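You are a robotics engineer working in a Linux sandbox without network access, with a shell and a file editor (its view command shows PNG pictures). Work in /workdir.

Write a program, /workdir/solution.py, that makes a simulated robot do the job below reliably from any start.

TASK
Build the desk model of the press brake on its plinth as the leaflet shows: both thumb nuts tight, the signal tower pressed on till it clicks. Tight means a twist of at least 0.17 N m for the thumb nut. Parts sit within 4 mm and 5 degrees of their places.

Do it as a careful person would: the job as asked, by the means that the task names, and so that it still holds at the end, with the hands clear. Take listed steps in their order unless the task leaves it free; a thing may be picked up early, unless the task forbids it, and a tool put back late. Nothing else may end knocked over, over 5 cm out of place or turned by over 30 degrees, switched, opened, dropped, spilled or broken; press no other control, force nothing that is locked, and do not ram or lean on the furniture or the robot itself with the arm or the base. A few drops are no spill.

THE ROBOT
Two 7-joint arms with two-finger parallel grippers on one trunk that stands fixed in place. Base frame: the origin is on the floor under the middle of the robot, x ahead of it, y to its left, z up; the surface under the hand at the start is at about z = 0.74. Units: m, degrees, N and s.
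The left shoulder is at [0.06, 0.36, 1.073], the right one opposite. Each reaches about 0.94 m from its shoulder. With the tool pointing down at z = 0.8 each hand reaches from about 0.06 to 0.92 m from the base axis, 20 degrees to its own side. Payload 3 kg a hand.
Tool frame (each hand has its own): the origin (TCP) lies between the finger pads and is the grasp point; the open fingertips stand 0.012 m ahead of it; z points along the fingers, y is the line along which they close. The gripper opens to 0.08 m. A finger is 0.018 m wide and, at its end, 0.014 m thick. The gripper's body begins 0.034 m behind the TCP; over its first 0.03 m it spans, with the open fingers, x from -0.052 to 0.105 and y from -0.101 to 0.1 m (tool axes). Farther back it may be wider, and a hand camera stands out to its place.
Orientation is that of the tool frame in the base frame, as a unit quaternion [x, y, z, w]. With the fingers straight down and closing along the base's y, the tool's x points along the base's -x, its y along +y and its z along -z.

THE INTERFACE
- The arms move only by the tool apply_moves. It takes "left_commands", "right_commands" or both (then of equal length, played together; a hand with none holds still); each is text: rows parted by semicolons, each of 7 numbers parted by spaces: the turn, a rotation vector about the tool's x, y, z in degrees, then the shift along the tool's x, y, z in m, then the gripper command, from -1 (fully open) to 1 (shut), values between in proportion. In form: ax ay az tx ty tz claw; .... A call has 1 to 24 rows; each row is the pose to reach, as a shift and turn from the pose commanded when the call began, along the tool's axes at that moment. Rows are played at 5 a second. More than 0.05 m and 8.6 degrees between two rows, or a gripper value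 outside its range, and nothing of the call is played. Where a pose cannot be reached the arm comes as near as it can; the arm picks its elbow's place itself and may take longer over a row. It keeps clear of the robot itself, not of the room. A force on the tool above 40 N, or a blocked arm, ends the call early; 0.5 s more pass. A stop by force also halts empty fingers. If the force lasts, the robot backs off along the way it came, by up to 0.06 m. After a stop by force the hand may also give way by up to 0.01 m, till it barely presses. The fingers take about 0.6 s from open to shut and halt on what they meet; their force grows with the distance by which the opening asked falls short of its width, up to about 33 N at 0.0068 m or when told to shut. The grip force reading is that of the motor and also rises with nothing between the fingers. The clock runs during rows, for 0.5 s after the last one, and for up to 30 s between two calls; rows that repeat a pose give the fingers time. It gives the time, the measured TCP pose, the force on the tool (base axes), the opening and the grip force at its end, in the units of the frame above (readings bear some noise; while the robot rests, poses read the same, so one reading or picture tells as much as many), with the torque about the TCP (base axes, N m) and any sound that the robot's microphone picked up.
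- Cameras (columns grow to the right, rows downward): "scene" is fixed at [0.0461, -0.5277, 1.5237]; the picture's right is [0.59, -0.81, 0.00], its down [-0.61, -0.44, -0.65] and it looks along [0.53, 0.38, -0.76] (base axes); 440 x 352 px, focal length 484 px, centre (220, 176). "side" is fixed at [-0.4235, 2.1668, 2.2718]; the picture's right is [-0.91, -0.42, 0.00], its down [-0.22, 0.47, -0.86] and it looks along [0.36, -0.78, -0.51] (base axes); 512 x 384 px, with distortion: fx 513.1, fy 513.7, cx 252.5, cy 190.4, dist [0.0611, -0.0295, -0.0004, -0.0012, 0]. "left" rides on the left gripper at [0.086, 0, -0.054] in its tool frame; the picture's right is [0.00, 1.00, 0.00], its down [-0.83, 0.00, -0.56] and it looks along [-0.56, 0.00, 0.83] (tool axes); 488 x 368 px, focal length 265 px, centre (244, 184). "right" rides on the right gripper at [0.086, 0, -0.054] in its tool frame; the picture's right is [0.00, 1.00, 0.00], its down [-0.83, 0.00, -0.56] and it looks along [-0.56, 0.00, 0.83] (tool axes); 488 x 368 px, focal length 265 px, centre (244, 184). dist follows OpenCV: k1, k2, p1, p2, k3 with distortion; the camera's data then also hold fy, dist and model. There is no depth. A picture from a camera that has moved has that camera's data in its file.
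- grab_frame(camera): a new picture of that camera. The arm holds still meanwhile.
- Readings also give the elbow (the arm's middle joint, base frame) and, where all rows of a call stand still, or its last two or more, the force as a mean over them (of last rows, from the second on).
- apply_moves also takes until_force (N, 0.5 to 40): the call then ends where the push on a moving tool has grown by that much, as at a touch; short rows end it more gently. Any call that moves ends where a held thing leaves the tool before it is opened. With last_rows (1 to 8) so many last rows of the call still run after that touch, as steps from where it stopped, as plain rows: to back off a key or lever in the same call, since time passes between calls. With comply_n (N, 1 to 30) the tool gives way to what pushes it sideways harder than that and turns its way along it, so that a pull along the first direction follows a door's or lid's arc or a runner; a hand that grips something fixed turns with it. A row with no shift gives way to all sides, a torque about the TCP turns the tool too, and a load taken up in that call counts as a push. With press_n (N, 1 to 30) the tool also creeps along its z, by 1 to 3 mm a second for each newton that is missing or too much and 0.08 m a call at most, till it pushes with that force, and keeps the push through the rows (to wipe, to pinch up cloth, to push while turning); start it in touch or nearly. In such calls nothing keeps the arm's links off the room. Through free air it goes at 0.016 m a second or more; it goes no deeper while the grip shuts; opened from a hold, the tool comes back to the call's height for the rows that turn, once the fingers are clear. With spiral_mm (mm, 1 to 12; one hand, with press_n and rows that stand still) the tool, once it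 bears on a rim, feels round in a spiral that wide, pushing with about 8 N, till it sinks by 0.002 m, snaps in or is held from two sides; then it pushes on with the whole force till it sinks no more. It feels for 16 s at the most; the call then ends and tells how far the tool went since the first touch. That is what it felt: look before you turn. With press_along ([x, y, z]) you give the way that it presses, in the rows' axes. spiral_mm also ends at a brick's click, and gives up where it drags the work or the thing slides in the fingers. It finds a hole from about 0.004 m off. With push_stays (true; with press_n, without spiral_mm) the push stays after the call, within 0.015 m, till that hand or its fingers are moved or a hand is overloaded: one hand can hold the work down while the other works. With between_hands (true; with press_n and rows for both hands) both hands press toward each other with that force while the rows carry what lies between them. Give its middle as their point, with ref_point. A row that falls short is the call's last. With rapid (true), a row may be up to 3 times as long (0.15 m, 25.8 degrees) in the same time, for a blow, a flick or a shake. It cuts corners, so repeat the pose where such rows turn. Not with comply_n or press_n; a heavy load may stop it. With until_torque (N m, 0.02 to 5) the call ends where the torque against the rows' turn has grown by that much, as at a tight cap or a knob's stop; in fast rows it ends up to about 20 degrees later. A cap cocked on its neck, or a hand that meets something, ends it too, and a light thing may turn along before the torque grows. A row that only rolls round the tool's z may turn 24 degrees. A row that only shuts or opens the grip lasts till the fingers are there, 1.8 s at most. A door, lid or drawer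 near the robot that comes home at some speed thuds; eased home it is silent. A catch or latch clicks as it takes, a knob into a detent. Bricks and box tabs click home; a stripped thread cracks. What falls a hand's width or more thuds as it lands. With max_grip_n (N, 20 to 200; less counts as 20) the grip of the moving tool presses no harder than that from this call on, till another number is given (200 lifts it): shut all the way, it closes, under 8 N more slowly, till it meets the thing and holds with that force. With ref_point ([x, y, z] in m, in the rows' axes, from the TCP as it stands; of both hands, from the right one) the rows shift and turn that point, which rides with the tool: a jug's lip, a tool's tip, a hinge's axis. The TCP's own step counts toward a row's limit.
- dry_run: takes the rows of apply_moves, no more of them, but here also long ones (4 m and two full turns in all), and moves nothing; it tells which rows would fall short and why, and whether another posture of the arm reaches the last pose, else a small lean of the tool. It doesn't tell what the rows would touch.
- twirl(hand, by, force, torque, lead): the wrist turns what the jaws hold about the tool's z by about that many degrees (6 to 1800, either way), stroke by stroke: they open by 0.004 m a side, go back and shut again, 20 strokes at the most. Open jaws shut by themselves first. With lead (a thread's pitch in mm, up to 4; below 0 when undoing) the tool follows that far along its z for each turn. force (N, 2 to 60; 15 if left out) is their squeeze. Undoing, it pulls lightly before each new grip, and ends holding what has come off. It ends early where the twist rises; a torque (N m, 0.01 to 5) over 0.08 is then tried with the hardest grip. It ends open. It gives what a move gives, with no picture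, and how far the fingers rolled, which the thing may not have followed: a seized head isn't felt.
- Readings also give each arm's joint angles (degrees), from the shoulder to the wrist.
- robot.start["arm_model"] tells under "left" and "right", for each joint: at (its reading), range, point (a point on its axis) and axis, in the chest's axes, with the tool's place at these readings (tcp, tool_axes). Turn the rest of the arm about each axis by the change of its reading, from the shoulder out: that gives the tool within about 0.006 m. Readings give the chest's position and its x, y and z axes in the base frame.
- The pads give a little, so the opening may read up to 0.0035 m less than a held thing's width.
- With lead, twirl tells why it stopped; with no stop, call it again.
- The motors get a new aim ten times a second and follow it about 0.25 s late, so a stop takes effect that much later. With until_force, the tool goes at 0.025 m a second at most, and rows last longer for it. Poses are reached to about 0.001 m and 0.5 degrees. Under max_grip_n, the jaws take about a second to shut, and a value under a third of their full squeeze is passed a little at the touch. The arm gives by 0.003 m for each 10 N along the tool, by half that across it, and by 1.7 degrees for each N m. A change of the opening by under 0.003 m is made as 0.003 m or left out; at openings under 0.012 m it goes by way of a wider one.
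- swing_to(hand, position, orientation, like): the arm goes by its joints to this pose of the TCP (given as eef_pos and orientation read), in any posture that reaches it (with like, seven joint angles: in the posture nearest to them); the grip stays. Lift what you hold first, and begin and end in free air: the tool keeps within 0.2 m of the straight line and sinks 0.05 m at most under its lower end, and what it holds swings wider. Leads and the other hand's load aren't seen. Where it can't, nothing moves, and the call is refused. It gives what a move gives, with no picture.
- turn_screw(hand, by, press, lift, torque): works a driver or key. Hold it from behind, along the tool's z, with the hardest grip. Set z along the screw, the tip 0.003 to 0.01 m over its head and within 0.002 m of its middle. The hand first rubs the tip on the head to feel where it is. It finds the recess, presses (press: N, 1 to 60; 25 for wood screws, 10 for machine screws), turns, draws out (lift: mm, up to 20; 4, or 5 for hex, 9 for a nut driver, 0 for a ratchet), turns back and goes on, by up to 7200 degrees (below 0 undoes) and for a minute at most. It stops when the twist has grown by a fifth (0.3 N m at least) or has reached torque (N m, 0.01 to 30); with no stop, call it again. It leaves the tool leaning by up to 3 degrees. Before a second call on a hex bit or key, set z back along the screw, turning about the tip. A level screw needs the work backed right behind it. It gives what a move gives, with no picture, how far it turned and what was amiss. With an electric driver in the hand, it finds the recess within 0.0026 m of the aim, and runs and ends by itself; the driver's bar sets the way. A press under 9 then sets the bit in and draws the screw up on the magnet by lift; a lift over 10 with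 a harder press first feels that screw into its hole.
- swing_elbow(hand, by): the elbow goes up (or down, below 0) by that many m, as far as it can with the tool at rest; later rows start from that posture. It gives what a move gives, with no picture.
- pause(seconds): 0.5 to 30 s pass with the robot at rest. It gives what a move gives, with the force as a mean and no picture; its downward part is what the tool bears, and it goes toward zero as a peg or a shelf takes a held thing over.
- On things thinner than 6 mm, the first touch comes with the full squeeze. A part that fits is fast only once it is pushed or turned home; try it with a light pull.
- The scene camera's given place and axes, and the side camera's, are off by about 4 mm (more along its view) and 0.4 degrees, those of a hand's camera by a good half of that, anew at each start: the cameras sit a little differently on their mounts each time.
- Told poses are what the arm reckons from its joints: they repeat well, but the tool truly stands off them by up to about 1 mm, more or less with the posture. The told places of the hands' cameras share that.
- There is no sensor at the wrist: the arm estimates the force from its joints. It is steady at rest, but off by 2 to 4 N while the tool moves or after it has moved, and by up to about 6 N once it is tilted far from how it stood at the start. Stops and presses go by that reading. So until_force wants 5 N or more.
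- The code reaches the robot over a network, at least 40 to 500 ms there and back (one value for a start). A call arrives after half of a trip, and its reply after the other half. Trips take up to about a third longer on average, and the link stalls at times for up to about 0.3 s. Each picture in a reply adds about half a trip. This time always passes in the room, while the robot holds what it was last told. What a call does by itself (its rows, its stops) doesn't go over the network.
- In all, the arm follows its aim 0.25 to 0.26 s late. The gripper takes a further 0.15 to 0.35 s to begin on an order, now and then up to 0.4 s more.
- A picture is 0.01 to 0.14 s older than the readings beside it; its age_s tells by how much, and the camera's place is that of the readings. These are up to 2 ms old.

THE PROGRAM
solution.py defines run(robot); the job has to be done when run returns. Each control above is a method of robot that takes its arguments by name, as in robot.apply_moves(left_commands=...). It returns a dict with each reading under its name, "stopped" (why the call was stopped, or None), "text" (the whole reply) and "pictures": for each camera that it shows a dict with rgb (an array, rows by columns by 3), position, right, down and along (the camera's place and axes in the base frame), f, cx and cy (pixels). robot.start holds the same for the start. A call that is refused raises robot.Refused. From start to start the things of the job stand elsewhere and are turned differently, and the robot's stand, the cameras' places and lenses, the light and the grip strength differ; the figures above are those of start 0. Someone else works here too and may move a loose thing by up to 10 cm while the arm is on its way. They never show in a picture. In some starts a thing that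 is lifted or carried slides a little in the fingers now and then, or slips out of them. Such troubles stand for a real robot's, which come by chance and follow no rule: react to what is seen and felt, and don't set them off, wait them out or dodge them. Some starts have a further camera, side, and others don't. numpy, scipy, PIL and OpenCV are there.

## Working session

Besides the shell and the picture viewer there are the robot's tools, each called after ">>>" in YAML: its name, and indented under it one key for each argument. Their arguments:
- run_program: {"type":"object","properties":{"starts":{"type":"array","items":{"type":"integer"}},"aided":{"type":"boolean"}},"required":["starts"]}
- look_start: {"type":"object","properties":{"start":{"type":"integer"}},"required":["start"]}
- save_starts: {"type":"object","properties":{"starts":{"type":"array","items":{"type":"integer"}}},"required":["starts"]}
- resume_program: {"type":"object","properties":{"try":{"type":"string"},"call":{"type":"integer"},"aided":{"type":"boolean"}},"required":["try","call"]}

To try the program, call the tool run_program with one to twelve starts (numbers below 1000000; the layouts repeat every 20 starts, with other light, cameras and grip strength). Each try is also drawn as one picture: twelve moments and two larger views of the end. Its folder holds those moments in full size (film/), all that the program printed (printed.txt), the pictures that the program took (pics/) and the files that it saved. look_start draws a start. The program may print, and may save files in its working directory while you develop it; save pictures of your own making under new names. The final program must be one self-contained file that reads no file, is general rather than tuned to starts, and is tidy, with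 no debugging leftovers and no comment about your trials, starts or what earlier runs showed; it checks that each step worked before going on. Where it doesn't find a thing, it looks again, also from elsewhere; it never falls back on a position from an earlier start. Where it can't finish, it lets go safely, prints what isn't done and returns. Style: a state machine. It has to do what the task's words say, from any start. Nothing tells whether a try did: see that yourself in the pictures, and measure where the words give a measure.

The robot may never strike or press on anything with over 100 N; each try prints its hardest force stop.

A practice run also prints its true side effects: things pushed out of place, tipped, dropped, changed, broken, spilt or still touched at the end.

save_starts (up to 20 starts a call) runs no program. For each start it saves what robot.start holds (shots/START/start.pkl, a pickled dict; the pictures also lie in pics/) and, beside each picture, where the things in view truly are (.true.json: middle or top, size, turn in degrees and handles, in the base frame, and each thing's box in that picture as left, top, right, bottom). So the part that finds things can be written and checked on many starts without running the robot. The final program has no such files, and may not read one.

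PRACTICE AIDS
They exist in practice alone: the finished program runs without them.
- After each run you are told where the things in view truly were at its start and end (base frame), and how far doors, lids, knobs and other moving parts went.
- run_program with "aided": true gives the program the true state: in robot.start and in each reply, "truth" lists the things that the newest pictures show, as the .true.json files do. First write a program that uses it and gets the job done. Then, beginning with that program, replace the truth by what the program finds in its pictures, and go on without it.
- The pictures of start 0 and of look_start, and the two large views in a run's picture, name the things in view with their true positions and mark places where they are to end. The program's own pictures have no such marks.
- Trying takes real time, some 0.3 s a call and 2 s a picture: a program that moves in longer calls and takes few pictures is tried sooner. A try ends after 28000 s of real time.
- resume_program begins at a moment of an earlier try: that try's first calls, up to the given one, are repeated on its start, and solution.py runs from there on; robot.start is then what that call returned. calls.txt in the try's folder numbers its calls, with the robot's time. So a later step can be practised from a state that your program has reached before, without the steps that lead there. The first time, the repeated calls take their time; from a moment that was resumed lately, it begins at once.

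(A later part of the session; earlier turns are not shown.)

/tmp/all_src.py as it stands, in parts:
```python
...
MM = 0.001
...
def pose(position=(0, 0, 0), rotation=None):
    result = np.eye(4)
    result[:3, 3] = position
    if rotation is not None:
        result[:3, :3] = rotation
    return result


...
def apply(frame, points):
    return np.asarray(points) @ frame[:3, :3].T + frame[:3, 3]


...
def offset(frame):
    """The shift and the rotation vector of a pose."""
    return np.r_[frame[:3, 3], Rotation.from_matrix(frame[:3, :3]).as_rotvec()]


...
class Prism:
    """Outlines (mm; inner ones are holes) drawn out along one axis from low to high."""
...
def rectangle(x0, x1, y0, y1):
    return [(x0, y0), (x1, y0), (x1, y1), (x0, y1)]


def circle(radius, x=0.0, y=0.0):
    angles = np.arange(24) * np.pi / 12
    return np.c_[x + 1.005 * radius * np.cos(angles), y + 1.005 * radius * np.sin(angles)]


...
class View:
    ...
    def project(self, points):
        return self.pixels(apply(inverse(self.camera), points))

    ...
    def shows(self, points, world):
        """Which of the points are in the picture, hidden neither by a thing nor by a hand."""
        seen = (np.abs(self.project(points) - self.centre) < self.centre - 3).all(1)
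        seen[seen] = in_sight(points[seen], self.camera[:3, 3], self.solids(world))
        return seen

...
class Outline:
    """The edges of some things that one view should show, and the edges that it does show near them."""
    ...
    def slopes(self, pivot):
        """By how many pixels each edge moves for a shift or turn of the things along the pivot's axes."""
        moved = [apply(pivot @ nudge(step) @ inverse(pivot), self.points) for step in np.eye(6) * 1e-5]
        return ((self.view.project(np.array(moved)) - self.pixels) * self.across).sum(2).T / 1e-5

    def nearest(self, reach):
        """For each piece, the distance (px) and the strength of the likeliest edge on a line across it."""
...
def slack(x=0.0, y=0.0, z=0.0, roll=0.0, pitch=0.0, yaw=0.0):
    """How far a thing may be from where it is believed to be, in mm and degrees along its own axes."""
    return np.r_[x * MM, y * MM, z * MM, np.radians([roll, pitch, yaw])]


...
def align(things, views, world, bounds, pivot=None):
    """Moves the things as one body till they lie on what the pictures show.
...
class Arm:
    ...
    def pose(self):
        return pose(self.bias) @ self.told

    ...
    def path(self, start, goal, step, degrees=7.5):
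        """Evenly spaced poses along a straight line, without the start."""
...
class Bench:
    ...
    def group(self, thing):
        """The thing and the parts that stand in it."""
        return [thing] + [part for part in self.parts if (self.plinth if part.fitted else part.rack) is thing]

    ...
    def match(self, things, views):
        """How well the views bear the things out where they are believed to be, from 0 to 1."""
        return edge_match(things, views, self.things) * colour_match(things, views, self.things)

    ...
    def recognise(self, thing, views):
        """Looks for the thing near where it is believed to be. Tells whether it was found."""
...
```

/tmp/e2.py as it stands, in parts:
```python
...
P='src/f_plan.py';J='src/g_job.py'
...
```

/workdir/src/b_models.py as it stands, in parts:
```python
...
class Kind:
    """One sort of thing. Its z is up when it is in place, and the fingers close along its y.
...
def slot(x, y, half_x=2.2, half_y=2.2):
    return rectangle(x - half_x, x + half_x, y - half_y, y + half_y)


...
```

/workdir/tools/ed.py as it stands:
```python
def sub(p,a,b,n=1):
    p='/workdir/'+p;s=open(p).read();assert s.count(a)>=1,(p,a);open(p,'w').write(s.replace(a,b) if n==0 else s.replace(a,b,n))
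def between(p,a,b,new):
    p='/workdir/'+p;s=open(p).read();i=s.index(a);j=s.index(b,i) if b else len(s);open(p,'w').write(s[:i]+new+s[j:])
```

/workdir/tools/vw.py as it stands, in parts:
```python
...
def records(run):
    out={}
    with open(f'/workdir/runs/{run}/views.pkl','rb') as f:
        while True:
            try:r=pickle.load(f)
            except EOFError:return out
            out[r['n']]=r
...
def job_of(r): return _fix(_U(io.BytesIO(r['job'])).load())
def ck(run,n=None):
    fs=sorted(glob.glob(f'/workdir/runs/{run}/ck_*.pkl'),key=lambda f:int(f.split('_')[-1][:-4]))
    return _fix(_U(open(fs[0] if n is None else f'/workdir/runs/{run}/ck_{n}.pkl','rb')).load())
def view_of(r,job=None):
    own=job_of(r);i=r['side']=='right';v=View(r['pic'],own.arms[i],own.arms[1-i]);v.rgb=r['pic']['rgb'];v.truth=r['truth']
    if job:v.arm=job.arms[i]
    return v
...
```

```bash
cd /workdir && cat tools/lg.py | head -20; grep -n -B3 -A6 "force" runs/021_start160/log.txt | grep -v until_force | grep -i -B3 -A3 "stop" | cut -c1-260 | head -60; echo ------; grep -A12 "APPROACH FIT tie" runs/021_start173/log.txt | cut -c1-220 | head -32
```

```text
"""compact log: lg.py run [from_regex [n]]"""
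import sys,re
L=open(f'/workdir/runs/{sys.argv[1]}/log.txt').read().split('\n');out=[]
for l in L:
    l=re.sub(r' +',' ',l).replace('[ ','[').replace(' ]',']').replace('np.float64','').replace('array','')
    l=re.sub(r'stopped in row (\d+) \(\w+ hand\): the force on the tool changed.*',r'TOUCH r\1',l)
    if l.startswith(' err'):
        if 'q' not in sys.argv: l=re.sub(r' q \[.*\] elb \[.*\]','',l)
        out[-1]+=l
    elif not re.match(r' #\d+ view',l) or 'v' in sys.argv: out.append(l)
if 'a' in sys.argv: out=[l for l in out if not l.startswith(' #') or 'TOUCH' in l or 'NOT ARR' in l or 'view' in l or 'sound' in l]
a=[x for x in sys.argv[2:] if x not in('q','v','a')]
if a:
    i=next(i for i,l in enumerate(out) if re.search(a[0],l));out=out[i:i+int(a[1]) if len(a)>1 else None]
print('\n'.join(l[:420] for l in out))
577-        err [0.8  0.4  0.18] q [32 49  6 91 -6 40 34] elb [ 0.3  -0.2   1.22] 
578-   #275 639s r  [608.1  62.4 773.5] F [1. 2. 0.] Mz -0.1 o 39.1 g 32
579-        err [0.6  0.3  0.23] q [32 49  6 91 -6 40 34] elb [ 0.3  -0.2   1.22] 
580-   #276 641s r  [607.7  61.9 818.7] F [ 1.1  3.5 -0.7] Mz 0.08 o 1.5 g 0 stopped in row 8 (right hand): the held thing left the tool; the commanded pose is now the measured one
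581-        err [0.01 0.03 0.38] q [32 44  6 93 -6 44 34] elb [ 0.29 -0.2   1.25] NOT ARRIVED
582-   #277 643s r  [607.7  62.  818.6] F [ 1.1  3.4 -0.7] Mz 0.08 o 46.2 g 0
--
------
APPROACH FIT tie bar left cost 1.4 pitch 0 grip [35.  0. 33.] w 3 up [0. 0. 1.] @178 t=387 cpu=48
   #179 392s r  [ 598.1 -389.7 1240.1] F [ 0.5  0.1 -0.6] Mz 0.13 o 9.5 g 0
        err [-1.65 -0.12 -0.07] q [ 1 -4 -4 98  0 86 -3] elb [ 0.12 -0.36  1.39] 
   #180 398s l  [626.5 177.5 820.6] F [-1.   0.4  0.2] Mz 0.08 o 19.4 g 0
        err [0.08 0.04 0.08] q [  1  31  16 117 -15  34 -63] elb [0.29 0.33 1.3 ] 
   #181 399s l {'by': 0.1} [626.5 177.6 820.6] F [-1.1  0.5  0. ] Mz 0.07 o 19.4 g 0 left hand out of reach, approached as far as the arm can: row 1
   #182 400s l  [626.5 177.6 820.6] F [-1.1  0.4  0.1] Mz 0.08 o 19.4 g 0
        err [0.06 0.13 0.06] q [  1  31  16 117 -15  34 -63] elb [0.29 0.33 1.3 ] 
   #183 view 51 left
     align rack of plates 2 [ 0.15  7.17  0.    0.    0.   -0.19] e 0.56 c 1.00 
     align tie bar 1 [-0.    0.04  0.   -0.16  0.   -0.  ] e 0.43 c 0.96 truth-est [ 0.59 -6.78  0.33] yaw 1 tilt 0
CHOOSE @183 t=400
     planned in 0.1s
APPROACH FIT tie bar left cost 1.4 pitch 0 grip [35.  0. 33.] w 3 up [-0. -0.  1.] @183 t=400 cpu=48
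   #184 402s l  [633.4 177.5 821. ] F [-1.   1.2  0.2] Mz 0.07 o 19.4 g 0
        err [-0.32  0.43  0.48] q [  1  32  17 115 -15  35 -63] elb [0.29 0.33 1.3 ] 
   #185 403s l {'by': 0.1} [633.4 177.5 821. ] F [-1.   1.2 -0.1] Mz 0.08 o 19.4 g 0 left hand out of reach, approached as far as the arm can: row 1
   #186 404s l  [633.4 177.5 821. ] F [-1.   1.2  0. ] Mz 0.08 o 19.4 g 0
        err [-0.24  0.32  0.36] q [  1  32  17 115 -15  35 -63] elb [0.29 0.33 1.3 ] 
   #187 view 52 left
     align rack of plates 2 [ 0.33 -0.51  0.    0.    0.    0.28] e 0.48 c 1.00 
     align tie bar 1 [-0.   -0.46  0.    1.72 -0.   -0.  ] e 0.45 c 0.95 truth-est [ 0.47 -5.14  0.51] yaw 1 tilt 0
GRASP tie bar @187 t=404 cpu=48
   #188 407s l {'until_force': 10} [632.4 176.7 775.2] F [-0.9  0.2  0.2] Mz 0.19 o 19.4 g 0
        err [ 0.73 -0.3  -0.3 ] q [  4  37  14 115 -19  28 -60] elb [0.31 0.33 1.27] 
   #189 408s l  [632.2 176.7 775.1] F [-1.6 -0.5  0.4] Mz 0.2 o 2.7 g 23
```

```bash
cd /workdir && cat tools/vw.py; grep -h "align tie bar" runs/01[6-9]*/log.txt runs/021*/log.txt -B1 | grep -A1 "rack of plates" | grep -v "^--" | cut -c1-130 | paste - - | sed -E 's/ +/ /g' | cut -c1-230
```

```text
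"""helpers to load the views of a dev run"""
import sys,io;sys.path[:0]=['/workdir/tools']
from data import *
import data as _d
class _U(pickle.Unpickler):
    def persistent_load(s,p): return None if p[0]=='robot' else vars(_d)[p[1]] if p[0]=='g' else vars(_d)[p[0]][p[1]]
def records(run):
    out={}
    with open(f'/workdir/runs/{run}/views.pkl','rb') as f:
        while True:
            try:r=pickle.load(f)
            except EOFError:return out
            out[r['n']]=r
def _fix(j):
    for a in j.arms: vars(a).setdefault('woods',[])
    return j
def job_of(r): return _fix(_U(io.BytesIO(r['job'])).load())
def ck(run,n=None):
    fs=sorted(glob.glob(f'/workdir/runs/{run}/ck_*.pkl'),key=lambda f:int(f.split('_')[-1][:-4]))
    return _fix(_U(open(fs[0] if n is None else f'/workdir/runs/{run}/ck_{n}.pkl','rb')).load())
def view_of(r,job=None):
    own=job_of(r);i=r['side']=='right';v=View(r['pic'],own.arms[i],own.arms[1-i]);v.rgb=r['pic']['rgb'];v.truth=r['truth']
    if job:v.arm=job.arms[i]
    return v
def bright(v,scale=2):
    im=(255*np.clip(v.rgb/np.percentile(v.rgb,99.5),0,1)**.7).astype(np.uint8)
    return np.ascontiguousarray(cv2.resize(im,None,fx=scale,fy=scale,interpolation=cv2.INTER_CUBIC)[...,::-1])
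if __name__=='__main__':
    R=records(sys.argv[1]);ims=[]
    for a in sys.argv[2:]:
        n=int(a.rstrip('o'));v=view_of(R[n]);sc=2 if len(sys.argv)<5 else 1
        if a.endswith('o'):
            B=job_of(R.get(n+1,R[n])).bench;ims.append(draw(v,[t for t in B.things if t.pose is not None],scale=sc,crop=False))
        else: ims.append(bright(v,sc))
    k=2 if len(ims)<5 else 3
    while len(ims)%k and len(ims)>1: ims.append(ims[0]*0)
    cv2.imwrite('/workdir/view/v.png',np.vstack([np.hstack(ims[i:i+k]) for i in range(0,len(ims),k)]))
 align rack of plates 2 [ 2.67 0.67 -0. 0. 0. 0.02] e 0.58 c 1.00 	 align tie bar 1 [-0.02 -0.1 0. -0.15 -0. 0. ] e 0.82 c 1.00 truth-est [ 1.17 -0.37 0.35] yaw -0 tilt 0
 align rack of plates 2 [ 2.32 6.16 0. 0. 0. -0. ] e 0.54 c 0.96 	 align tie bar 1 [ 0. -0.11 0. 0.38 0. 0. ] e 0.28 c 0.96 truth-est [1.5 6.52 0.31] yaw 0 tilt 0
 align rack of plates 2 [ 0.15 -1.12 0. 0. 0. -0.59] e 0.52 c 0.96 	 align tie bar 1 [ 0. 0.12 0. -0.48 0. -0. ] e 0.53 c 0.95 truth-est [2.11 5.14 0.36] yaw 1 tilt 0
 align rack of plates 2 [ 0.59 0.4 -0. 0. 0. -0.55] e 0.57 c 1.00 	 align tie bar 1 [ 0. -0.08 0. -0.13 0. -0. ] e 0.80 c 1.00 truth-est [0.7 0.37 0.35] yaw 0 tilt 0
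 align rack of plates 2 [-0.96 6.21 -0. 0. 0. 0.26] e 0.57 c 1.00 	 align tie bar 1 [ 0. -0.51 0. 2.19 -0. -0. ] e 0.58 c 0.94 truth-est [ 1.82 -5.15 0.56] yaw -1 tilt 0
 align rack of plates 2 [ 0.85 -0.32 0. 0. 0. -0.47] e 0.54 c 0.98 	 align tie bar 1 [ 0. 0. -0. 0. 0. 0.] e 0.71 c 1.00 truth-est [ 2.17 -0.52 0.35] yaw 1 tilt 0
 align rack of plates 2 [0.08 5.9 0. 0. 0. 0.09] e 0.54 c 0.99 	 align tie bar 1 [ 0. -0.67 0. 2.16 -0. 0. ] e 0.45 c 0.92 truth-est [-0.45 -3.69 0.5 ] yaw 0 tilt 0
 align rack of plates 2 [-1.43 6. -0. 0. 0. -0.17] e 0.56 c 0.95 	 align tie bar 1 [-0.03 0.51 0. -1.67 0. 0. ] e 0.53 c 0.93 truth-est [-0.5 4.81 0.5 ] yaw 0 tilt 0
 align rack of plates 2 [ 1.84 2.34 -0. 0. 0. 0.38] e 0.63 c 1.00 	 align tie bar 1 [-0. -0.08 0. -0.12 -0. -0. ] e 0.86 c 1.00 truth-est [1.89 0.12 0.35] yaw 1 tilt 0
 align rack of plates 2 [-3.06 7.88 0. 0. 0. 0.08] e 0.51 c 1.00 	 align tie bar 1 [-0. -0.02 -0. 0.01 -0. 0. ] e 0.49 c 0.96 truth-est [ 2.37 -7.83 0.35] yaw 0 tilt 0
 align rack of plates 2 [ 0.06 -1.87 0. 0. 0. -0.08] e 0.62 c 1.00 	 align tie bar 1 [-0. -0.3 -0. 1.18 -0. -0. ] e 0.55 c 0.80 truth-est [ 2.25 -5.27 0.46] yaw 0 tilt 0
 align rack of plates 2 [ 2.38 -0.41 0. 0. 0. -0.01] e 0.39 c 1.00 	 align tie bar 1 [ 0. -0.4 0. 1.59 -0. -0. ] e 0.25 c 0.95 truth-est [ -1.82 -54.91 1.88] yaw -0 tilt 2
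 align rack of plates 2 [-0.03 -0.12 0. 0. 0. 0.03] e 0.37 c 1.00 	 align tie bar 1 [-0. -0.56 0. 2.29 -0. 0. ] e 0.25 c 0.95 truth-est [ -1.8 -54.37 2.54] yaw -0 tilt 2
 align rack of plates 2 [ 0.14 -0.21 0. 0. 0. 0.03] e 0.37 c 0.99 	 align tie bar 1 [ 0. -0.61 0. 2.48 0. -0. ] e 0.27 c 0.95 truth-est [ -1.94 -54.04 2.71] yaw -0 tilt 2
 align rack of plates 2 [-0.07 0.04 0. 0. 0. 0. ] e 0.37 c 0.99 	 align tie bar 1 [-0. -0.62 0. 2.51 -0. 0. ] e 0.27 c 0.95 truth-est [ -1.87 -54.05 2.74] yaw -0 tilt 2
 align rack of plates 2 [ 0. -0.01 0. 0. 0. -0.01] e 0.37 c 0.99 	 align tie bar 1 [-0. -0.62 0. 2.5 -0. -0. ] e 0.28 c 0.95 truth-est [ -1.86 -54.05 2.73] yaw -0 tilt 2
 align rack of plates 2 [-0.2 0.19 0. 0. 0. -0.06] e 0.37 c 1.00 	 align tie bar 1 [-0. -0.34 0. 1.34 -0. 0. ] e 0.02 c 0.95 truth-est [ -1.66 -54.94 1.64] yaw -0 tilt 2
 align rack of plates 2 [-0.18 0.28 0. 0. 0. -0.03] e 0.39 c 1.00 	 align tie bar 1 [-0. -0.55 0. 2.25 0. 0. ] e 0.25 c 0.95 truth-est [ -1.48 -54.68 2.51] yaw -0 tilt 2
 align rack of plates 2 [ 0.06 -0.24 0. 0. 0. 0.07] e 0.37 c 0.99 	 align tie bar 1 [-0. -0.63 0. 2.56 -0. 0. ] e 0.28 c 0.95 truth-est [ -1.54 -54.25 2.79] yaw -0 tilt 2
 align rack of plates 2 [-1.54 6.55 0. 0. 0. 0.05] e 0.50 c 1.00 	 align tie bar 1 [ 0. -0.53 0. 2.13 0. 0. ] e 0.41 c 0.94 truth-est [ 1.51 -5.53 0.57] yaw 0 tilt 0
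 align rack of plates 2 [-0.12 -0.57 0. 0. 0. 0.07] e 0.48 c 1.00 	 align tie bar 1 [ 0. -0.24 0. 0.99 -0. -0. ] e 0.42 c 0.94 truth-est [ 1.68 -5.62 0.45] yaw 0 tilt 0
 align rack of plates 2 [2.18 6.34 0. 0. 0. 0.14] e 0.57 c 1.00 	 align tie bar 1 [-0. -0.6 0. 2.1 0. 0. ] e 0.49 c 0.93 truth-est [-1.32 -4.54 0.53] yaw 0 tilt 0
 align rack of plates 2 [-0.29 -0.12 0. 0. 0. -0.03] e 0.54 c 0.98 	 align tie bar 1 [-0.02 -0.46 0. 1.58 0. 0. ] e 0.45 c 0.93 truth-est [-1.02 -4.74 0.49] yaw 0 tilt 0
 align rack of plates 2 [ 0.93 -0.3 0. 0. 0. -0.06] e 0.59 c 1.00 	 align tie bar 1 [ 0. 0.04 0. 0.07 0. -0. ] e 0.80 c 1.00 truth-est [-1.46 0.43 0.35] yaw 0 tilt 0
 align rack of plates 2 [0.6 0.05 0. 0. 0. 0.06] e 0.61 c 1.00 	 align tie bar 1 [-0. 0.04 0. 0.05 0. -0. ] e 0.86 c 1.00 truth-est [-2. 0.39 0.35] yaw 0 tilt 0
 align rack of plates 2 [-0.58 -0.02 0. 0. 0. -0.05] e 0.61 c 1.00 	 align tie bar 1 [-0. 0.05 0. 0.07 -0. -0. ] e 0.87 c 1.00 truth-est [-1.46 0.41 0.35] yaw 0 tilt 0
 align rack of plates 2 [0.04 0.21 0. 0. 0. 0.06] e 0.61 c 0.97 	 align tie bar 1 [-0. -0. 0. -0. -0. -0.] e 0.88 c 1.00 truth-est [-1.45 0.22 0.35] yaw 0 tilt 0
 align rack of plates 2 [-0.15 -0.34 0. 0. 0. 0.17] e 0.59 c 1.00 	 align tie bar 1 [-0.01 0. 0. -0. 0. -0. ] e 0.83 c 1.00 truth-est [-1.14 0.56 0.35] yaw -0 tilt 0
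 align rack of plates 2 [ 0.34 0.18 0. 0. 0. -0.21] e 0.62 c 1.00 	 align tie bar 1 [ 0.01 0.07 0. 0.11 -0. 0. ] e 0.88 c 1.00 truth-est [-1.68 0.35 0.35] yaw 0 tilt 0
 align rack of plates 2 [-0.01 -0. 0. 0. 0. 0.01] e 0.62 c 1.00 	 align tie bar 1 [ 0.01 0.07 0. 0.12 -0. 0. ] e 0.89 c 1.00 truth-est [-1.66 0.35 0.35] yaw 0 tilt 0
 align rack of plates 2 [-0.06 -0.15 0. 0. 0. 0.02] e 0.60 c 1.00 	 align tie bar 1 [-0.01 -0.02 0. -0.04 0. 0. ] e 0.83 c 1.00 truth-est [-1.57 0.54 0.35] yaw 0 tilt 0
 align rack of plates 2 [-0.15 0.43 0. 0. 0. -0.04] e 0.62 c 1.00 	 align tie bar 1 [-0. 0.07 0. 0.11 0. 0. ] e 0.89 c 1.00 truth-est [-1.46 0.06 0.35] yaw 0 tilt 0
 align rack of plates 2 [ 0.07 -0.25 0. 0. 0. 0.1 ] e 0.60 c 0.97 	 align tie bar 1 [-0. -0. 0. -0. 0. -0.] e 0.85 c 1.00 truth-est [-1.45 0.34 0.35] yaw 0 tilt 0
 align rack of plates 2 [0. 7.8 0. 0. 0. 0.13] e 0.51 c 0.98 	 align tie bar 1 [-0. -0.1 0. 0. -0. 0. ] e 0.33 c 0.94 truth-est [-0.43 -7.3 0.35] yaw -0 tilt 0
 align rack of plates 2 [ 0.05 -1.7 0. 0. 0. -0.12] e 0.54 c 0.96 	 align tie bar 1 [-0.01 -0.5 0. 1.38 0. 0. ] e 0.47 c 0.93 truth-est [-0.56 -4.75 0.47] yaw 0 tilt 0
 align rack of plates 2 [2.46 6.48 0. 0. 0. 0.01] e 0.51 c 1.00 	 align tie bar 1 [ 0. 0.24 0. -0.79 0. -0. ] e 0.26 c 0.95 truth-est [1.95 5.45 0.43] yaw -0 tilt 0
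 align rack of plates 2 [-0.05 0.26 0. 0. 0. -0.07] e 0.52 c 1.00 	 align tie bar 1 [-0. 0.5 0. -1.93 -0. -0. ] e 0.50 c 0.95 truth-est [1.95 5.08 0.53] yaw -0 tilt 0
 align rack of plates 2 [ 0.15 7.17 0. 0. 0. -0.19] e 0.56 c 1.00 	 align tie bar 1 [-0. 0.04 0. -0.16 0. -0. ] e 0.43 c 0.96 truth-est [ 0.59 -6.78 0.33] yaw 1 tilt 0
 align rack of plates 2 [ 0.33 -0.51 0. 0. 0. 0.28] e 0.48 c 1.00 	 align tie bar 1 [-0. -0.46 0. 1.72 -0. -0. ] e 0.45 c 0.95 truth-est [ 0.47 -5.14 0.51] yaw 1 tilt 0
```

```bash
cd /workdir && python tools/vw.py 021_start173 51 51o
```

```text
(no output)
```

View /workdir/view/v.png

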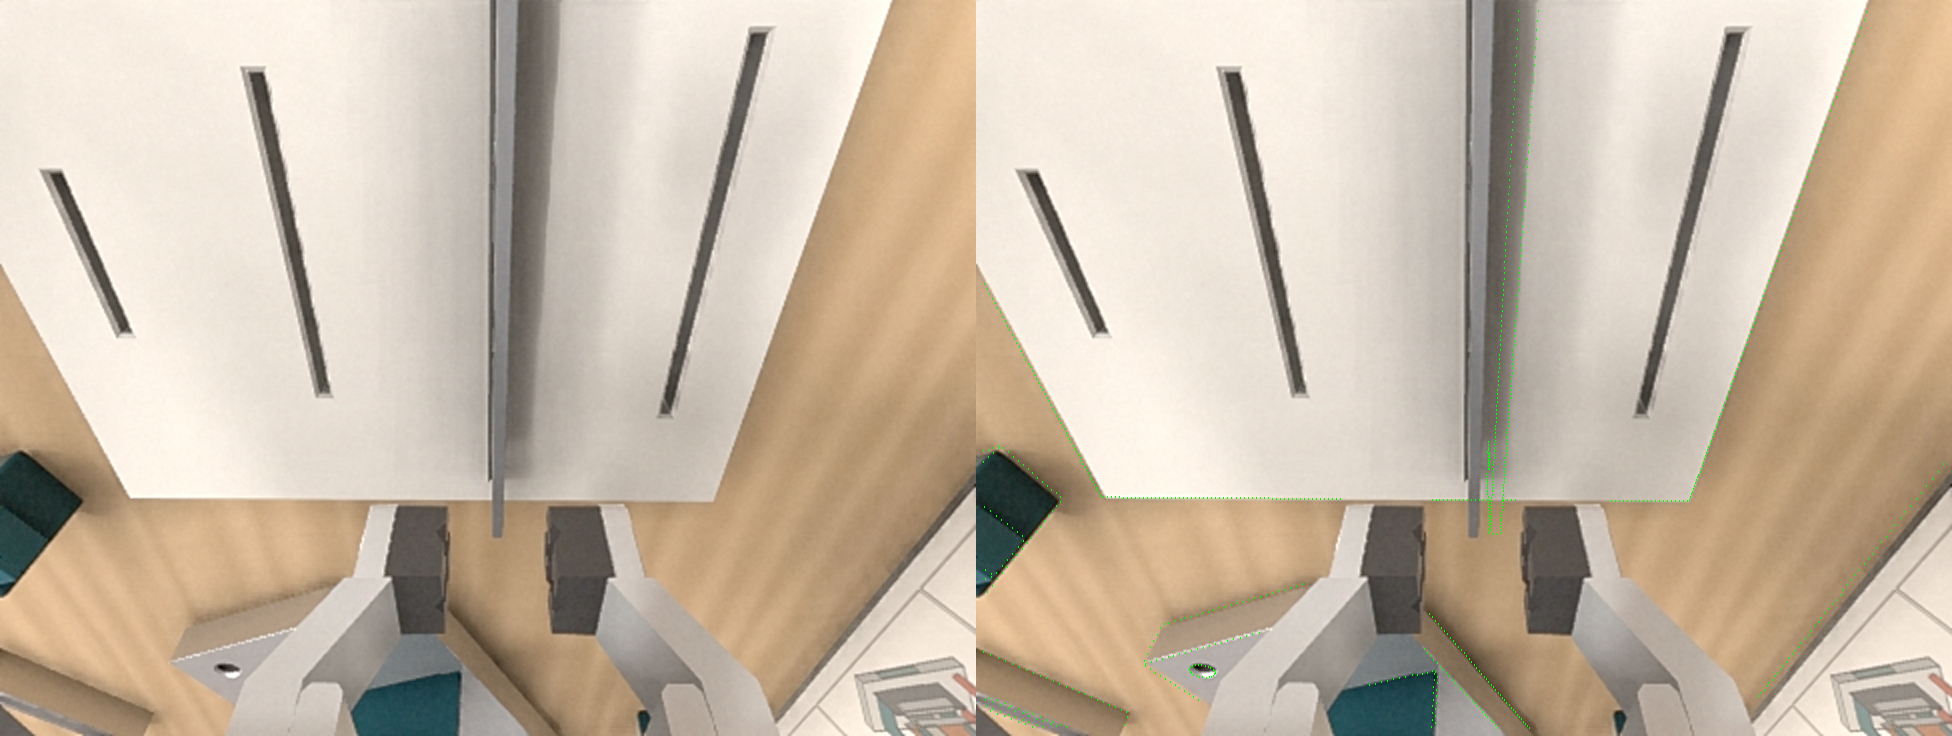

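```bash
cd /workdir && cat > /tmp/rect.py <<'EOF'
import sys;sys.path[:0]=['/workdir/tools']
from vw import *
def rect(views,T,x0,x1,y0,y1,z,world,S=4):
    X,Y=np.meshgrid(np.arange(x0,x1,1/S),np.arange(y1,y0,-1/S));P=apply(T,np.c_[X.ravel(),Y.ravel(),X.ravel()*0+z]*MM);ims=[]
    for v in views:
        uv=v.project(P).reshape(*X.shape,2).astype(np.float32);im=cv2.remap(v.rgb.astype(np.float32),uv,None,cv2.INTER_CUBIC);ok=v.shows(P[::1],world).reshape(X.shape);im*=230/np.percentile(v.rgb,99);im[~ok]=np.nan;ims.append(im)
    im=np.ascontiguousarray(np.nan_to_num(np.nanmedian(ims,0)).clip(0,255).astype(np.uint8)[...,::-1])
    for x in range(x0,x1,20): cv2.line(im,((x-x0)*S,0),((x-x0)*S,12),(255,0,0));cv2.putText(im,str(x),((x-x0)*S+2,24),0,.4,(255,0,0))
    for y in range(y0,y1,20): cv2.line(im,(0,(y1-y)*S),(12,(y1-y)*S),(255,0,0));cv2.putText(im,str(y),(14,(y1-y)*S+4),0,.4,(255,0,0))
    for x in range(x0,x1,10):
        for y in range(y0,y1,10): cv2.circle(im,((x-x0)*S,(y1-y)*S),1,(0,0,255),-1)
    return im
out=[]
for run,k,box in (('021_start173',0,(-100,100,-100,140)),('021_start177',1,(-140,80,-120,120))):
    R=records(run);j=ck(run);B=j.bench;rack=B.racks[k];V=[view_of(R[n],j) for n in range(1,9)];G=B.group(rack)
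    align(G[1:],V,B.things,slack(8,8,yaw=2),rack.pose);T=G[1].pose@inverse(G[1].berth);print(offset(inverse(rack.pose)@T)*1e3)
    ns=[n for n in R if R[n]['state']=='search'];ns=ns[4:8] if k==0 else ns[-4:]
    W=[view_of(R[n],j) for n in ns+([51] if k==0 else [])]
    out.append(rect(W,T,*box,-1,[]));out.append(rect(V,T,*box,-1,G[1:]))
cv2.imwrite('/workdir/view/v.png',np.hstack(out[::2]));cv2.imwrite('/workdir/view/w.png',np.hstack(out[1::2]))
EOF
python /tmp/rect.py 2>&1 | grep -v Warn
```

```text
  im=np.ascontiguousarray(np.nan_to_num(np.nanmedian(ims,0)).clip(0,255).astype(np.uint8)[...,::-1])
[ 0.28 -0.02  0.    0.    0.   -0.86]
[-0.97 -0.86  0.    0.    0.   -4.25]
```

View /workdir/view/v.png

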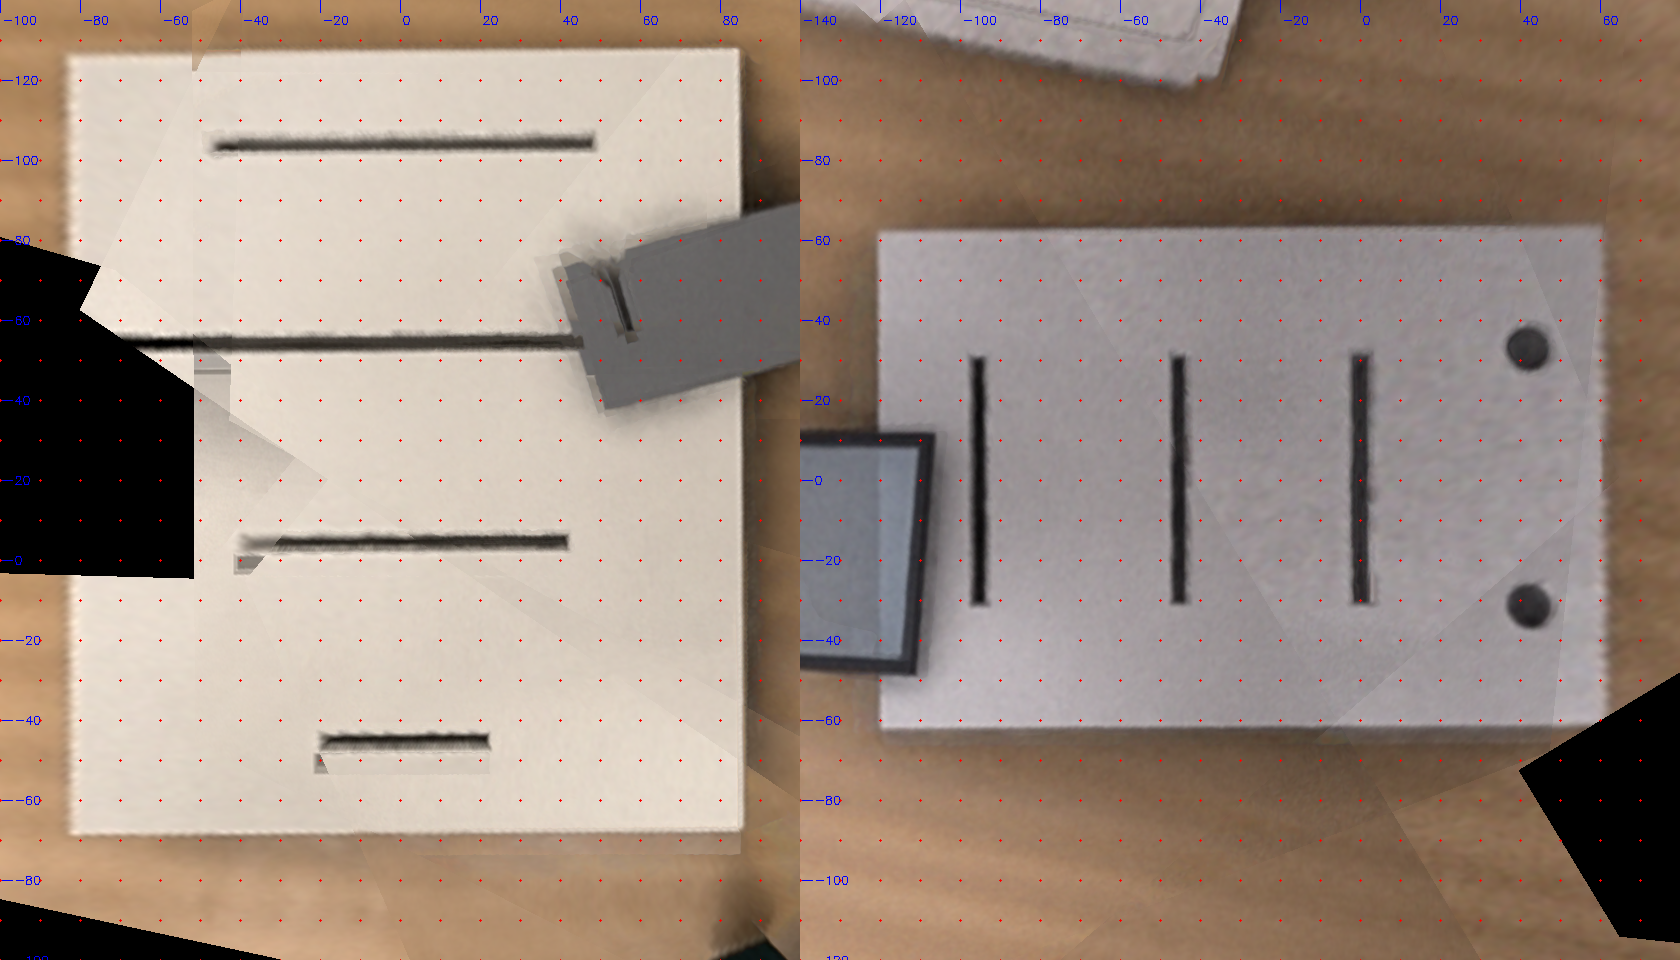

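```bash
cd /workdir && python - <<'EOF'
import sys;sys.path[:0]=['/workdir/tools']
from ed import *
between('src/b_models.py','PLATE_RACK = ','BOARDS =','''PLATE_RACK = Kind("rack of plates", [Prism(
    "z", -18, -1, rectangle(-84, 84, -72, 122), slot(0, -50, half_x=20.7), slot(0, 0, half_x=40.7),
    slot(0, 50, half_x=74.7), slot(0, 100, half_x=46.7), colour="light")])
FRAME_RACK = Kind("rack of frames", [Prism(
    "z", -18, -1, rectangle(-120, 60, -62, 62), slot(-96, 0, half_y=30.7), slot(-46, 0, half_y=30.7),
    slot(0, 0, half_y=30.7), circle(5.6, 42, -32), circle(5.6, 42, 32), colour="light")])
''')
between('tools/sim.py','def solid_rack','def render','DRAW={}\n')
EOF
python build.py; cat > /tmp/res.py <<'EOF'
import sys;sys.path[:0]=['/workdir/tools']
from vw import *
import collections
np.set_printoptions(precision=2,suppress=True)
D=collections.defaultdict(list)
for run in ('021_start173','021_start170','021_start171','017_start120','017_start126','017_start132'):
    R=records(run)
    for n,r in R.items():
        if r['state']!='approach':continue
        j=job_of(r);p=j.plan.part;B=j.bench
        if not p.rack:continue
        v=view_of(r);rack=p.rack;ok=B.recognise(rack,[v]);t=[u for u in r['truth'] if u['name'].endswith(p.kind.name)];u=min(t,key=lambda u:np.linalg.norm(u['centre']-p.middle))
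        print(run[-3:],p.kind.name[-5:],ok,'%.2f'%B.match(B.group(rack),[v]),p.pose[:3,:2].T@(u['centre']-p.middle)*1e3,end='; ')
        L=Outline([rack],v,B.things);d,s=L.nearest(2.);S=L.slopes(rack.pose);P=apply(inverse(rack.pose),L.points);lo,hi=rack.kind.corners.min(0),rack.kind.corners.max(0)
        for ax in (0,1):
            for e in (lo,hi):
                m=(abs(P[:,ax]-e[ax])<1e-5)&(P[:,2]>-.002)&(s>.2)
                if m.sum()>5:D[rack.kind.name,ax,e[ax]].append(np.median(d[m]/S[m,ax])*1e3)
    print()
for k,v in D.items():print(k,len(v),np.round(np.median(v),2),np.round(np.std(v),2))
EOF
python /tmp/res.py
```

```text
2151 lines
173 gauge True 0.56 [0.47 0.16]; 173 bed True 0.62 [0.75 0.32]; 173 frame True 0.54 [-0.1  -0.21]; 173 frame True 0.63 [-0.33  0.93]; 173 ram True 0.46 [1.02 0.4 ]; 173 e bar True 0.73 [-1.17  0.  ]; 173 e bar True 0.73 [-1.56  0.02]; 173  post True 0.75 [-0.77 -0.16]; 
170 gauge True 0.58 [ 1.45 -1.05]; 170 bed True 0.64 [ 1.38 -0.43]; 170 frame True 0.52 [-0.75 -1.11]; 170 frame True 0.63 [-1.44 -0.71]; 170 ram True 0.56 [ 1.46 -0.63]; 170 e bar True 0.71 [ 1.56 -0.05]; 170 e bar True 0.70 [1.45 0.03]; 170  post True 0.76 [-0.08 -1.59]; 
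171 gauge True 0.63 [0.61 0.18]; 171 bed True 0.64 [-0.8   0.66]; 171 frame True 0.45 [ 0.34 -0.38]; 171 frame True 0.56 [0.56 0.69]; 171 ram True 0.50 [-1.27  0.71]; 171 e bar True 0.76 [0.1 0.1]; 171 e bar True 0.71 [ 0.26 -0.16]; 171  post True 0.73 [0.09 0.18]; 
120 gauge True 0.64 [ 0.73 -0.24]; 120 bed True 0.61 [-0.78  0.27]; 120 frame True 0.54 [-0.13 -1.52]; 120 frame True 0.51 [-0.01  0.86]; 120 ram True 0.48 [-0.81 -0.03]; 120 e bar True 0.73 [0.85 0.39]; 120  post True 0.73 [-0.73  0.31]; 120  post True 0.77 [-0.43  0.58]; 120 panel True 0.81 [0.38 0.31]; 
126 gauge True 0.72 [ 0.19 -0.7 ]; 126 bed True 0.70 [0.41 0.14]; 126 frame True 0.46 [-0.17  0.22]; 126 frame True 0.54 [-0.32 -0.47]; 126 ram True 0.62 [ 1.27 -0.58]; 126 e bar True 0.68 [-0.2  -0.09]; 126  post True 0.70 [ 0.24 -0.  ]; 126  post True 0.63 [-0.26 -0.19]; 126 panel True 0.74 [-0.12  0.06]; 
132 gauge True 0.52 [-1.53  0.69]; 132 bed True 0.72 [0.45 0.35]; 132 frame True 0.58 [0.36 0.83]; 132 frame True 0.65 [-0.13  0.76]; 132 ram True 0.67 [0.87 0.  ]; 132 e bar True 0.76 [1.6  0.83]; 132  post True 0.73 [-0.03  0.57]; 132  post True 0.76 [0.13 0.99]; 132 panel True 0.80 [ 0.43 -0.52]; 
('rack of plates', 0, np.float64(-0.084)) 24 -0.09 0.51
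('rack of plates', 0, np.float64(0.084)) 22 0.62 0.68
('rack of plates', 1, np.float64(-0.07200000000000001)) 27 -0.4 0.53
('rack of frames', 0, np.float64(-0.12)) 24 -0.22 0.57
('rack of frames', 0, np.float64(0.06)) 24 -0.0 0.52
('rack of frames', 1, np.float64(-0.062)) 21 -0.11 0.16
('rack of frames', 1, np.float64(0.062)) 24 0.13 0.15
('rack of plates', 1, np.float64(0.122)) 14 0.79 0.5
```

```bash
cd /workdir && grep -n "stopped" runs/021_start160/log.txt | grep -v "force on the tool changed" | cut -c1-330; python tools/lg.py 021_start160 "APPROACH DRAG side" 30 | cut -c1-200; echo; python tools/lg.py 021_start161 "APPROACH HAND_OVER side" 24 | cut -c1-220
```

```text
174:   #90 201s l {'until_force': 10} [562.8 221.7 768.9] F [ 0.8 -1.2  0.9] Mz 0.11 o 62.0 g 0 stopped in row 10 (left hand): the force on the tool passed its limit at 40 N (the readings are from after the stop); the commanded pose is now the measured one
580:   #276 641s r  [607.7  61.9 818.7] F [ 1.1  3.5 -0.7] Mz 0.08 o 1.5 g 0 stopped in row 8 (right hand): the held thing left the tool; the commanded pose is now the measured one
APPROACH DRAG side frame left cost 31.2 pitch 20 grip [11.43 -17.23 62.42] w 0 up [-0.33 -0.94 0.04] @233 t=526 cpu=74
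 #234 539s r [604.6 -357.1 1220.] F [0.6 3.8 -1.] Mz -0.21 o 80.0 g 0 err [-0.88 0.06 -0.59] 
 #235 540s r [599.9 -390.2 1240.6] F [-0.1 2.7 -2.3] Mz -0.01 o 80.0 g 0 err [-0.06 -0.59 -0.86] 
 #236 545s l [658.8 -2.9 814.7] F [1.4 0.2 0.1] Mz 0.07 o 9.3 g 0 err [0.53 0.24 -0.58] 
 align side frame 1 [0.41 -0.14 0.05 -0.02 -0.04 0.] e 0.72 c 0.99 truth-est [0.43 -0.02 -0.44] yaw 64 tilt 88
DRAG side frame @237 t=545 cpu=74
 #238 547s l [658.7 -3. 814.7] F [1.4 0.2 0.1] Mz 0.07 o 0.0 g 24 err [0.3 0.08 -0.43] 
 #239 552s l {'until_force': 6} [659.6 -3.4 768.7] F [2.2 0.3 1.3] Mz 0.13 o 0.0 g 23 TOUCH r18 err [0.97 -0.39 6.42] NOT ARRIVED
 #240 557s l {'press_n': 7, 'press_along': [-0.34366597595523385, -0.0029690581298737534, 0.939087259877674]} [681.9 35.1 763.2] F [1.6 -3.3 3.4] Mz -0.02 o 0.0 g 24 err [-0.2 -0.47 -5.5] NOT ARRIVED
 #241 558s l [681.4 36.1 806.5] F [1.7 2.8 -1.7] Mz 0.2 o 0.0 g 22 err [-0.52 1.04 -1.7] 
SEARCH side frame @241 t=558 cpu=75
 #242 563s l [599.3 390.5 1238.] F [0.3 0.4 -0.8] Mz 0.17 o 0.0 g 23 err [-0.73 0.89 -1.41] 
 #243 568s r [629.7 11.9 918.6] F [0.4 2.2 0.4] Mz -0.01 o 80.0 g 0 err [-0.66 0.45 -0.5] 
 #245 571s r [616.1 -10.1 919.] F [2.2 2.7 -1.2] Mz 0.02 o 80.0 g 0 err [-0.43 0.16 -0.1] 
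 #246 573s r {'by': 0.1} [616.2 -9.8 919.] F [0.9 3. -0.6] Mz 0.11 o 80.0 g 0 right hand out of reach, approached as far as the arm can: row 1
 #247 574s r [616.2 -10. 918.9] F [1. 2.9 -0.6] Mz 0.11 o 80.0 g 0 err [-0.22 0.22 -0.17] 
 #249 576s r [651.5 -6.3 920.5] F [2.5 1.9 -1.1] Mz -0.04 o 80.0 g 0 err [-0.55 -0.26 0.08] 
 #251 580s r [644.4 -33.9 918.8] F [1.8 2.7 -1.3] Mz -0.09 o 80.0 g 0 err [-0.23 -0.06 -0.3] 
 #252 582s r {'by': 0.1} [644.3 -33.6 918.8] F [0. 2.7 -0.2] Mz -0.1 o 80.0 g 0 right hand out of reach, approached as far as the arm can: row 1
 #253 583s r [644.4 -33.8 918.8] F [0.1 2.6 -0.2] Mz -0.1 o 80.0 g 0 err [-0.18 0.06 -0.22] 
 search side frame (([0.66, 0.03, 0.75]), 20, ([-0.23, -0.97, 0.]), (0.83), 'truth-est [0.38 -0.34 0.3] yaw 76 tilt 90') 4.6s
SEARCH side frame @254 t=583 cpu=80
 #255 592s r [600.3 -390. 1241.] F [1.8 1.8 -1.8] Mz -0.01 o 80.0 g 0 err [0.34 -0.39 -0.46] 
 #256 598s l [645.8 7.5 908.8] F [0.7 0.8 0.5] Mz 0.17 o 79.4 g 0 err [-0.42 0.59 -1.87] 
 #258 602s l [640.8 37.8 909.8] F [1.9 -0.1 0.3] Mz 0.14 o 79.4 g 0 err [-0.08 0.57 -0.87] 
 #259 603s l {'by': 0.1} [640.7 37.8 909.7] F [1.9 -0.1 0.3] Mz 0.14 o 79.4 g 0 left hand out of reach, approached as far as the arm can: row 1
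 #260 604s l [640.7 37.8 909.7] F [1.9 0. 0.3] Mz 0.14 o 79.4 g 0 err [-0.16 0.43 -0.75] 
 #262 607s l [669.5 15.9 911.5] F [0.3 -0.3 0.9] Mz 0.15 o 79.4 g 0 err [-0.04 0.08 -0.49] 
 #263 608s l {'by': 0.1} [669.5 16. 911.5] F [0.3 -0.4 1.] Mz 0.15 o 79.4 g 0 left hand out of reach, approached as far as the arm can: row 1
 #264 609s l [669.5 16. 911.6] F [0.3 -0.3 1.] Mz 0.15 o 79.4 g 0 err [-0.03 0.16 -0.27] 

APPROACH HAND_OVER side frame left cost 9.2 pitch 1 grip [-52.02 -8.28 100.] w 40 up [-0. -1. 0.01] @232 t=578 cpu=67
 #233 591s r [590.3 -371. 1219.6] F [-0.7 1.3 2.5] Mz -0.02 o 79.8 g 0 err [-0.18 0.34 0.09] 
 #234 594s r [600. -390.2 1240.1] F [-1. 0.3 -0.9] Mz -0.04 o 79.8 g 0 err [0.23 -0.31 -0.28] 
 #235 600s l [406.7 -181.8 828.] F [-0.6 0.4 0.5] Mz 0.03 o 49.9 g 0 err [-0.19 0.33 -1.18] 
 #236 602s l [407.1 -181.3 794.7] F [0.9 -0.2 -1.2] Mz -0.02 o 49.9 g 0 err [0.21 0.83 -0.45] 
 #237 603s l {'by': 0.1} [406.9 -181.5 794.8] F [0.8 -1. -1.1] Mz 0.0 o 49.9 g 0 left hand out of reach, approached as far as the arm can: row 1
 #238 604s l [407.1 -181.4 794.7] F [0.9 -0.7 -1.2] Mz 0.02 o 49.9 g 0 err [0.16 0.52 -0.34] 
 align side frame 1 [0.16 0. 0.29 -0. -0.06 0.] e 0.78 c 0.99 truth-est [0.12 0.08 0.1] yaw -0 tilt 89
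GRASP side frame @239 t=604 cpu=68
 #240 608s l {'until_force': 10} [407. -180.8 752.8] F [-1.2 -0.5 -0.9] Mz 0.03 o 49.9 g 0 TOUCH r9 err [0.57 0.88 2.65] NOT ARRIVED
 #241 610s l [406.9 -180.9 752.9] F [-0.9 -0.5 -0.9] Mz 0.01 o 55.9 g 0 err [-0.1 -0.1 0.1] 
 #242 612s l [406.9 -181.8 798.2] F [-0.4 -0.9 -0.9] Mz -0.04 o 55.9 g 0 err [-0.3 -0.79 0.38] 
SEARCH side frame @242 t=612 cpu=68
 #243 618s l [601.3 388.6 1240.7] F [0.9 -0.3 -1.3] Mz 0.11 o 55.9 g 0 err [1.07 -1.29 1.39] 
 #244 619s l [601.4 388. 1240.3] F [0.7 -0.1 -1.4] Mz -0.04 o 55.9 g 0 err [1.17 -1.89 0.99] 
 #245 624s r [464.9 -146.9 901.4] F [-0.5 1.1 -0.3] Mz 0.04 o 79.8 g 0 err [-0.72 -0.44 0.45] 
 #247 629s r [445.5 -170.2 900.6] F [0.2 1.6 1.4] Mz -0.02 o 79.8 g 0 err [-0.33 -0.16 -0.35] 
 #249 632s r [511.4 -155.3 896.5] F [0.4 0.2 0.2] Mz -0.01 o 79.8 g 0 err [-0.93 -0.74 0.27] 
 #250 634s r {'by': 0.1} [511.4 -154.3 896.3] F [-0.2 -0.6 0.6] Mz -0.03 o 79.8 g 0 right hand out of reach, approached as far as the arm can: row 1
 #251 635s r [511.5 -154.6 896.3] F [-0.1 -0.8 1.] Mz -0.04 o 79.8 g 0 err [-0.6 0.14 0.01] 
 #253 640s r [473.7 -193.6 900.7] F [-0.2 1.5 0.1] Mz -0.04 o 79.8 g 0 err [-0.24 0.03 -0.25] 
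 search side frame (([0.47, -0.17, 0.74]), 51, ([-0. , -1. , 0.01]), (0.91), 'truth-est [0.22 0.33 0.27] yaw 0 tilt 89') 4.9s
CHOOSE @254 t=640
 planned in 1.0s
```

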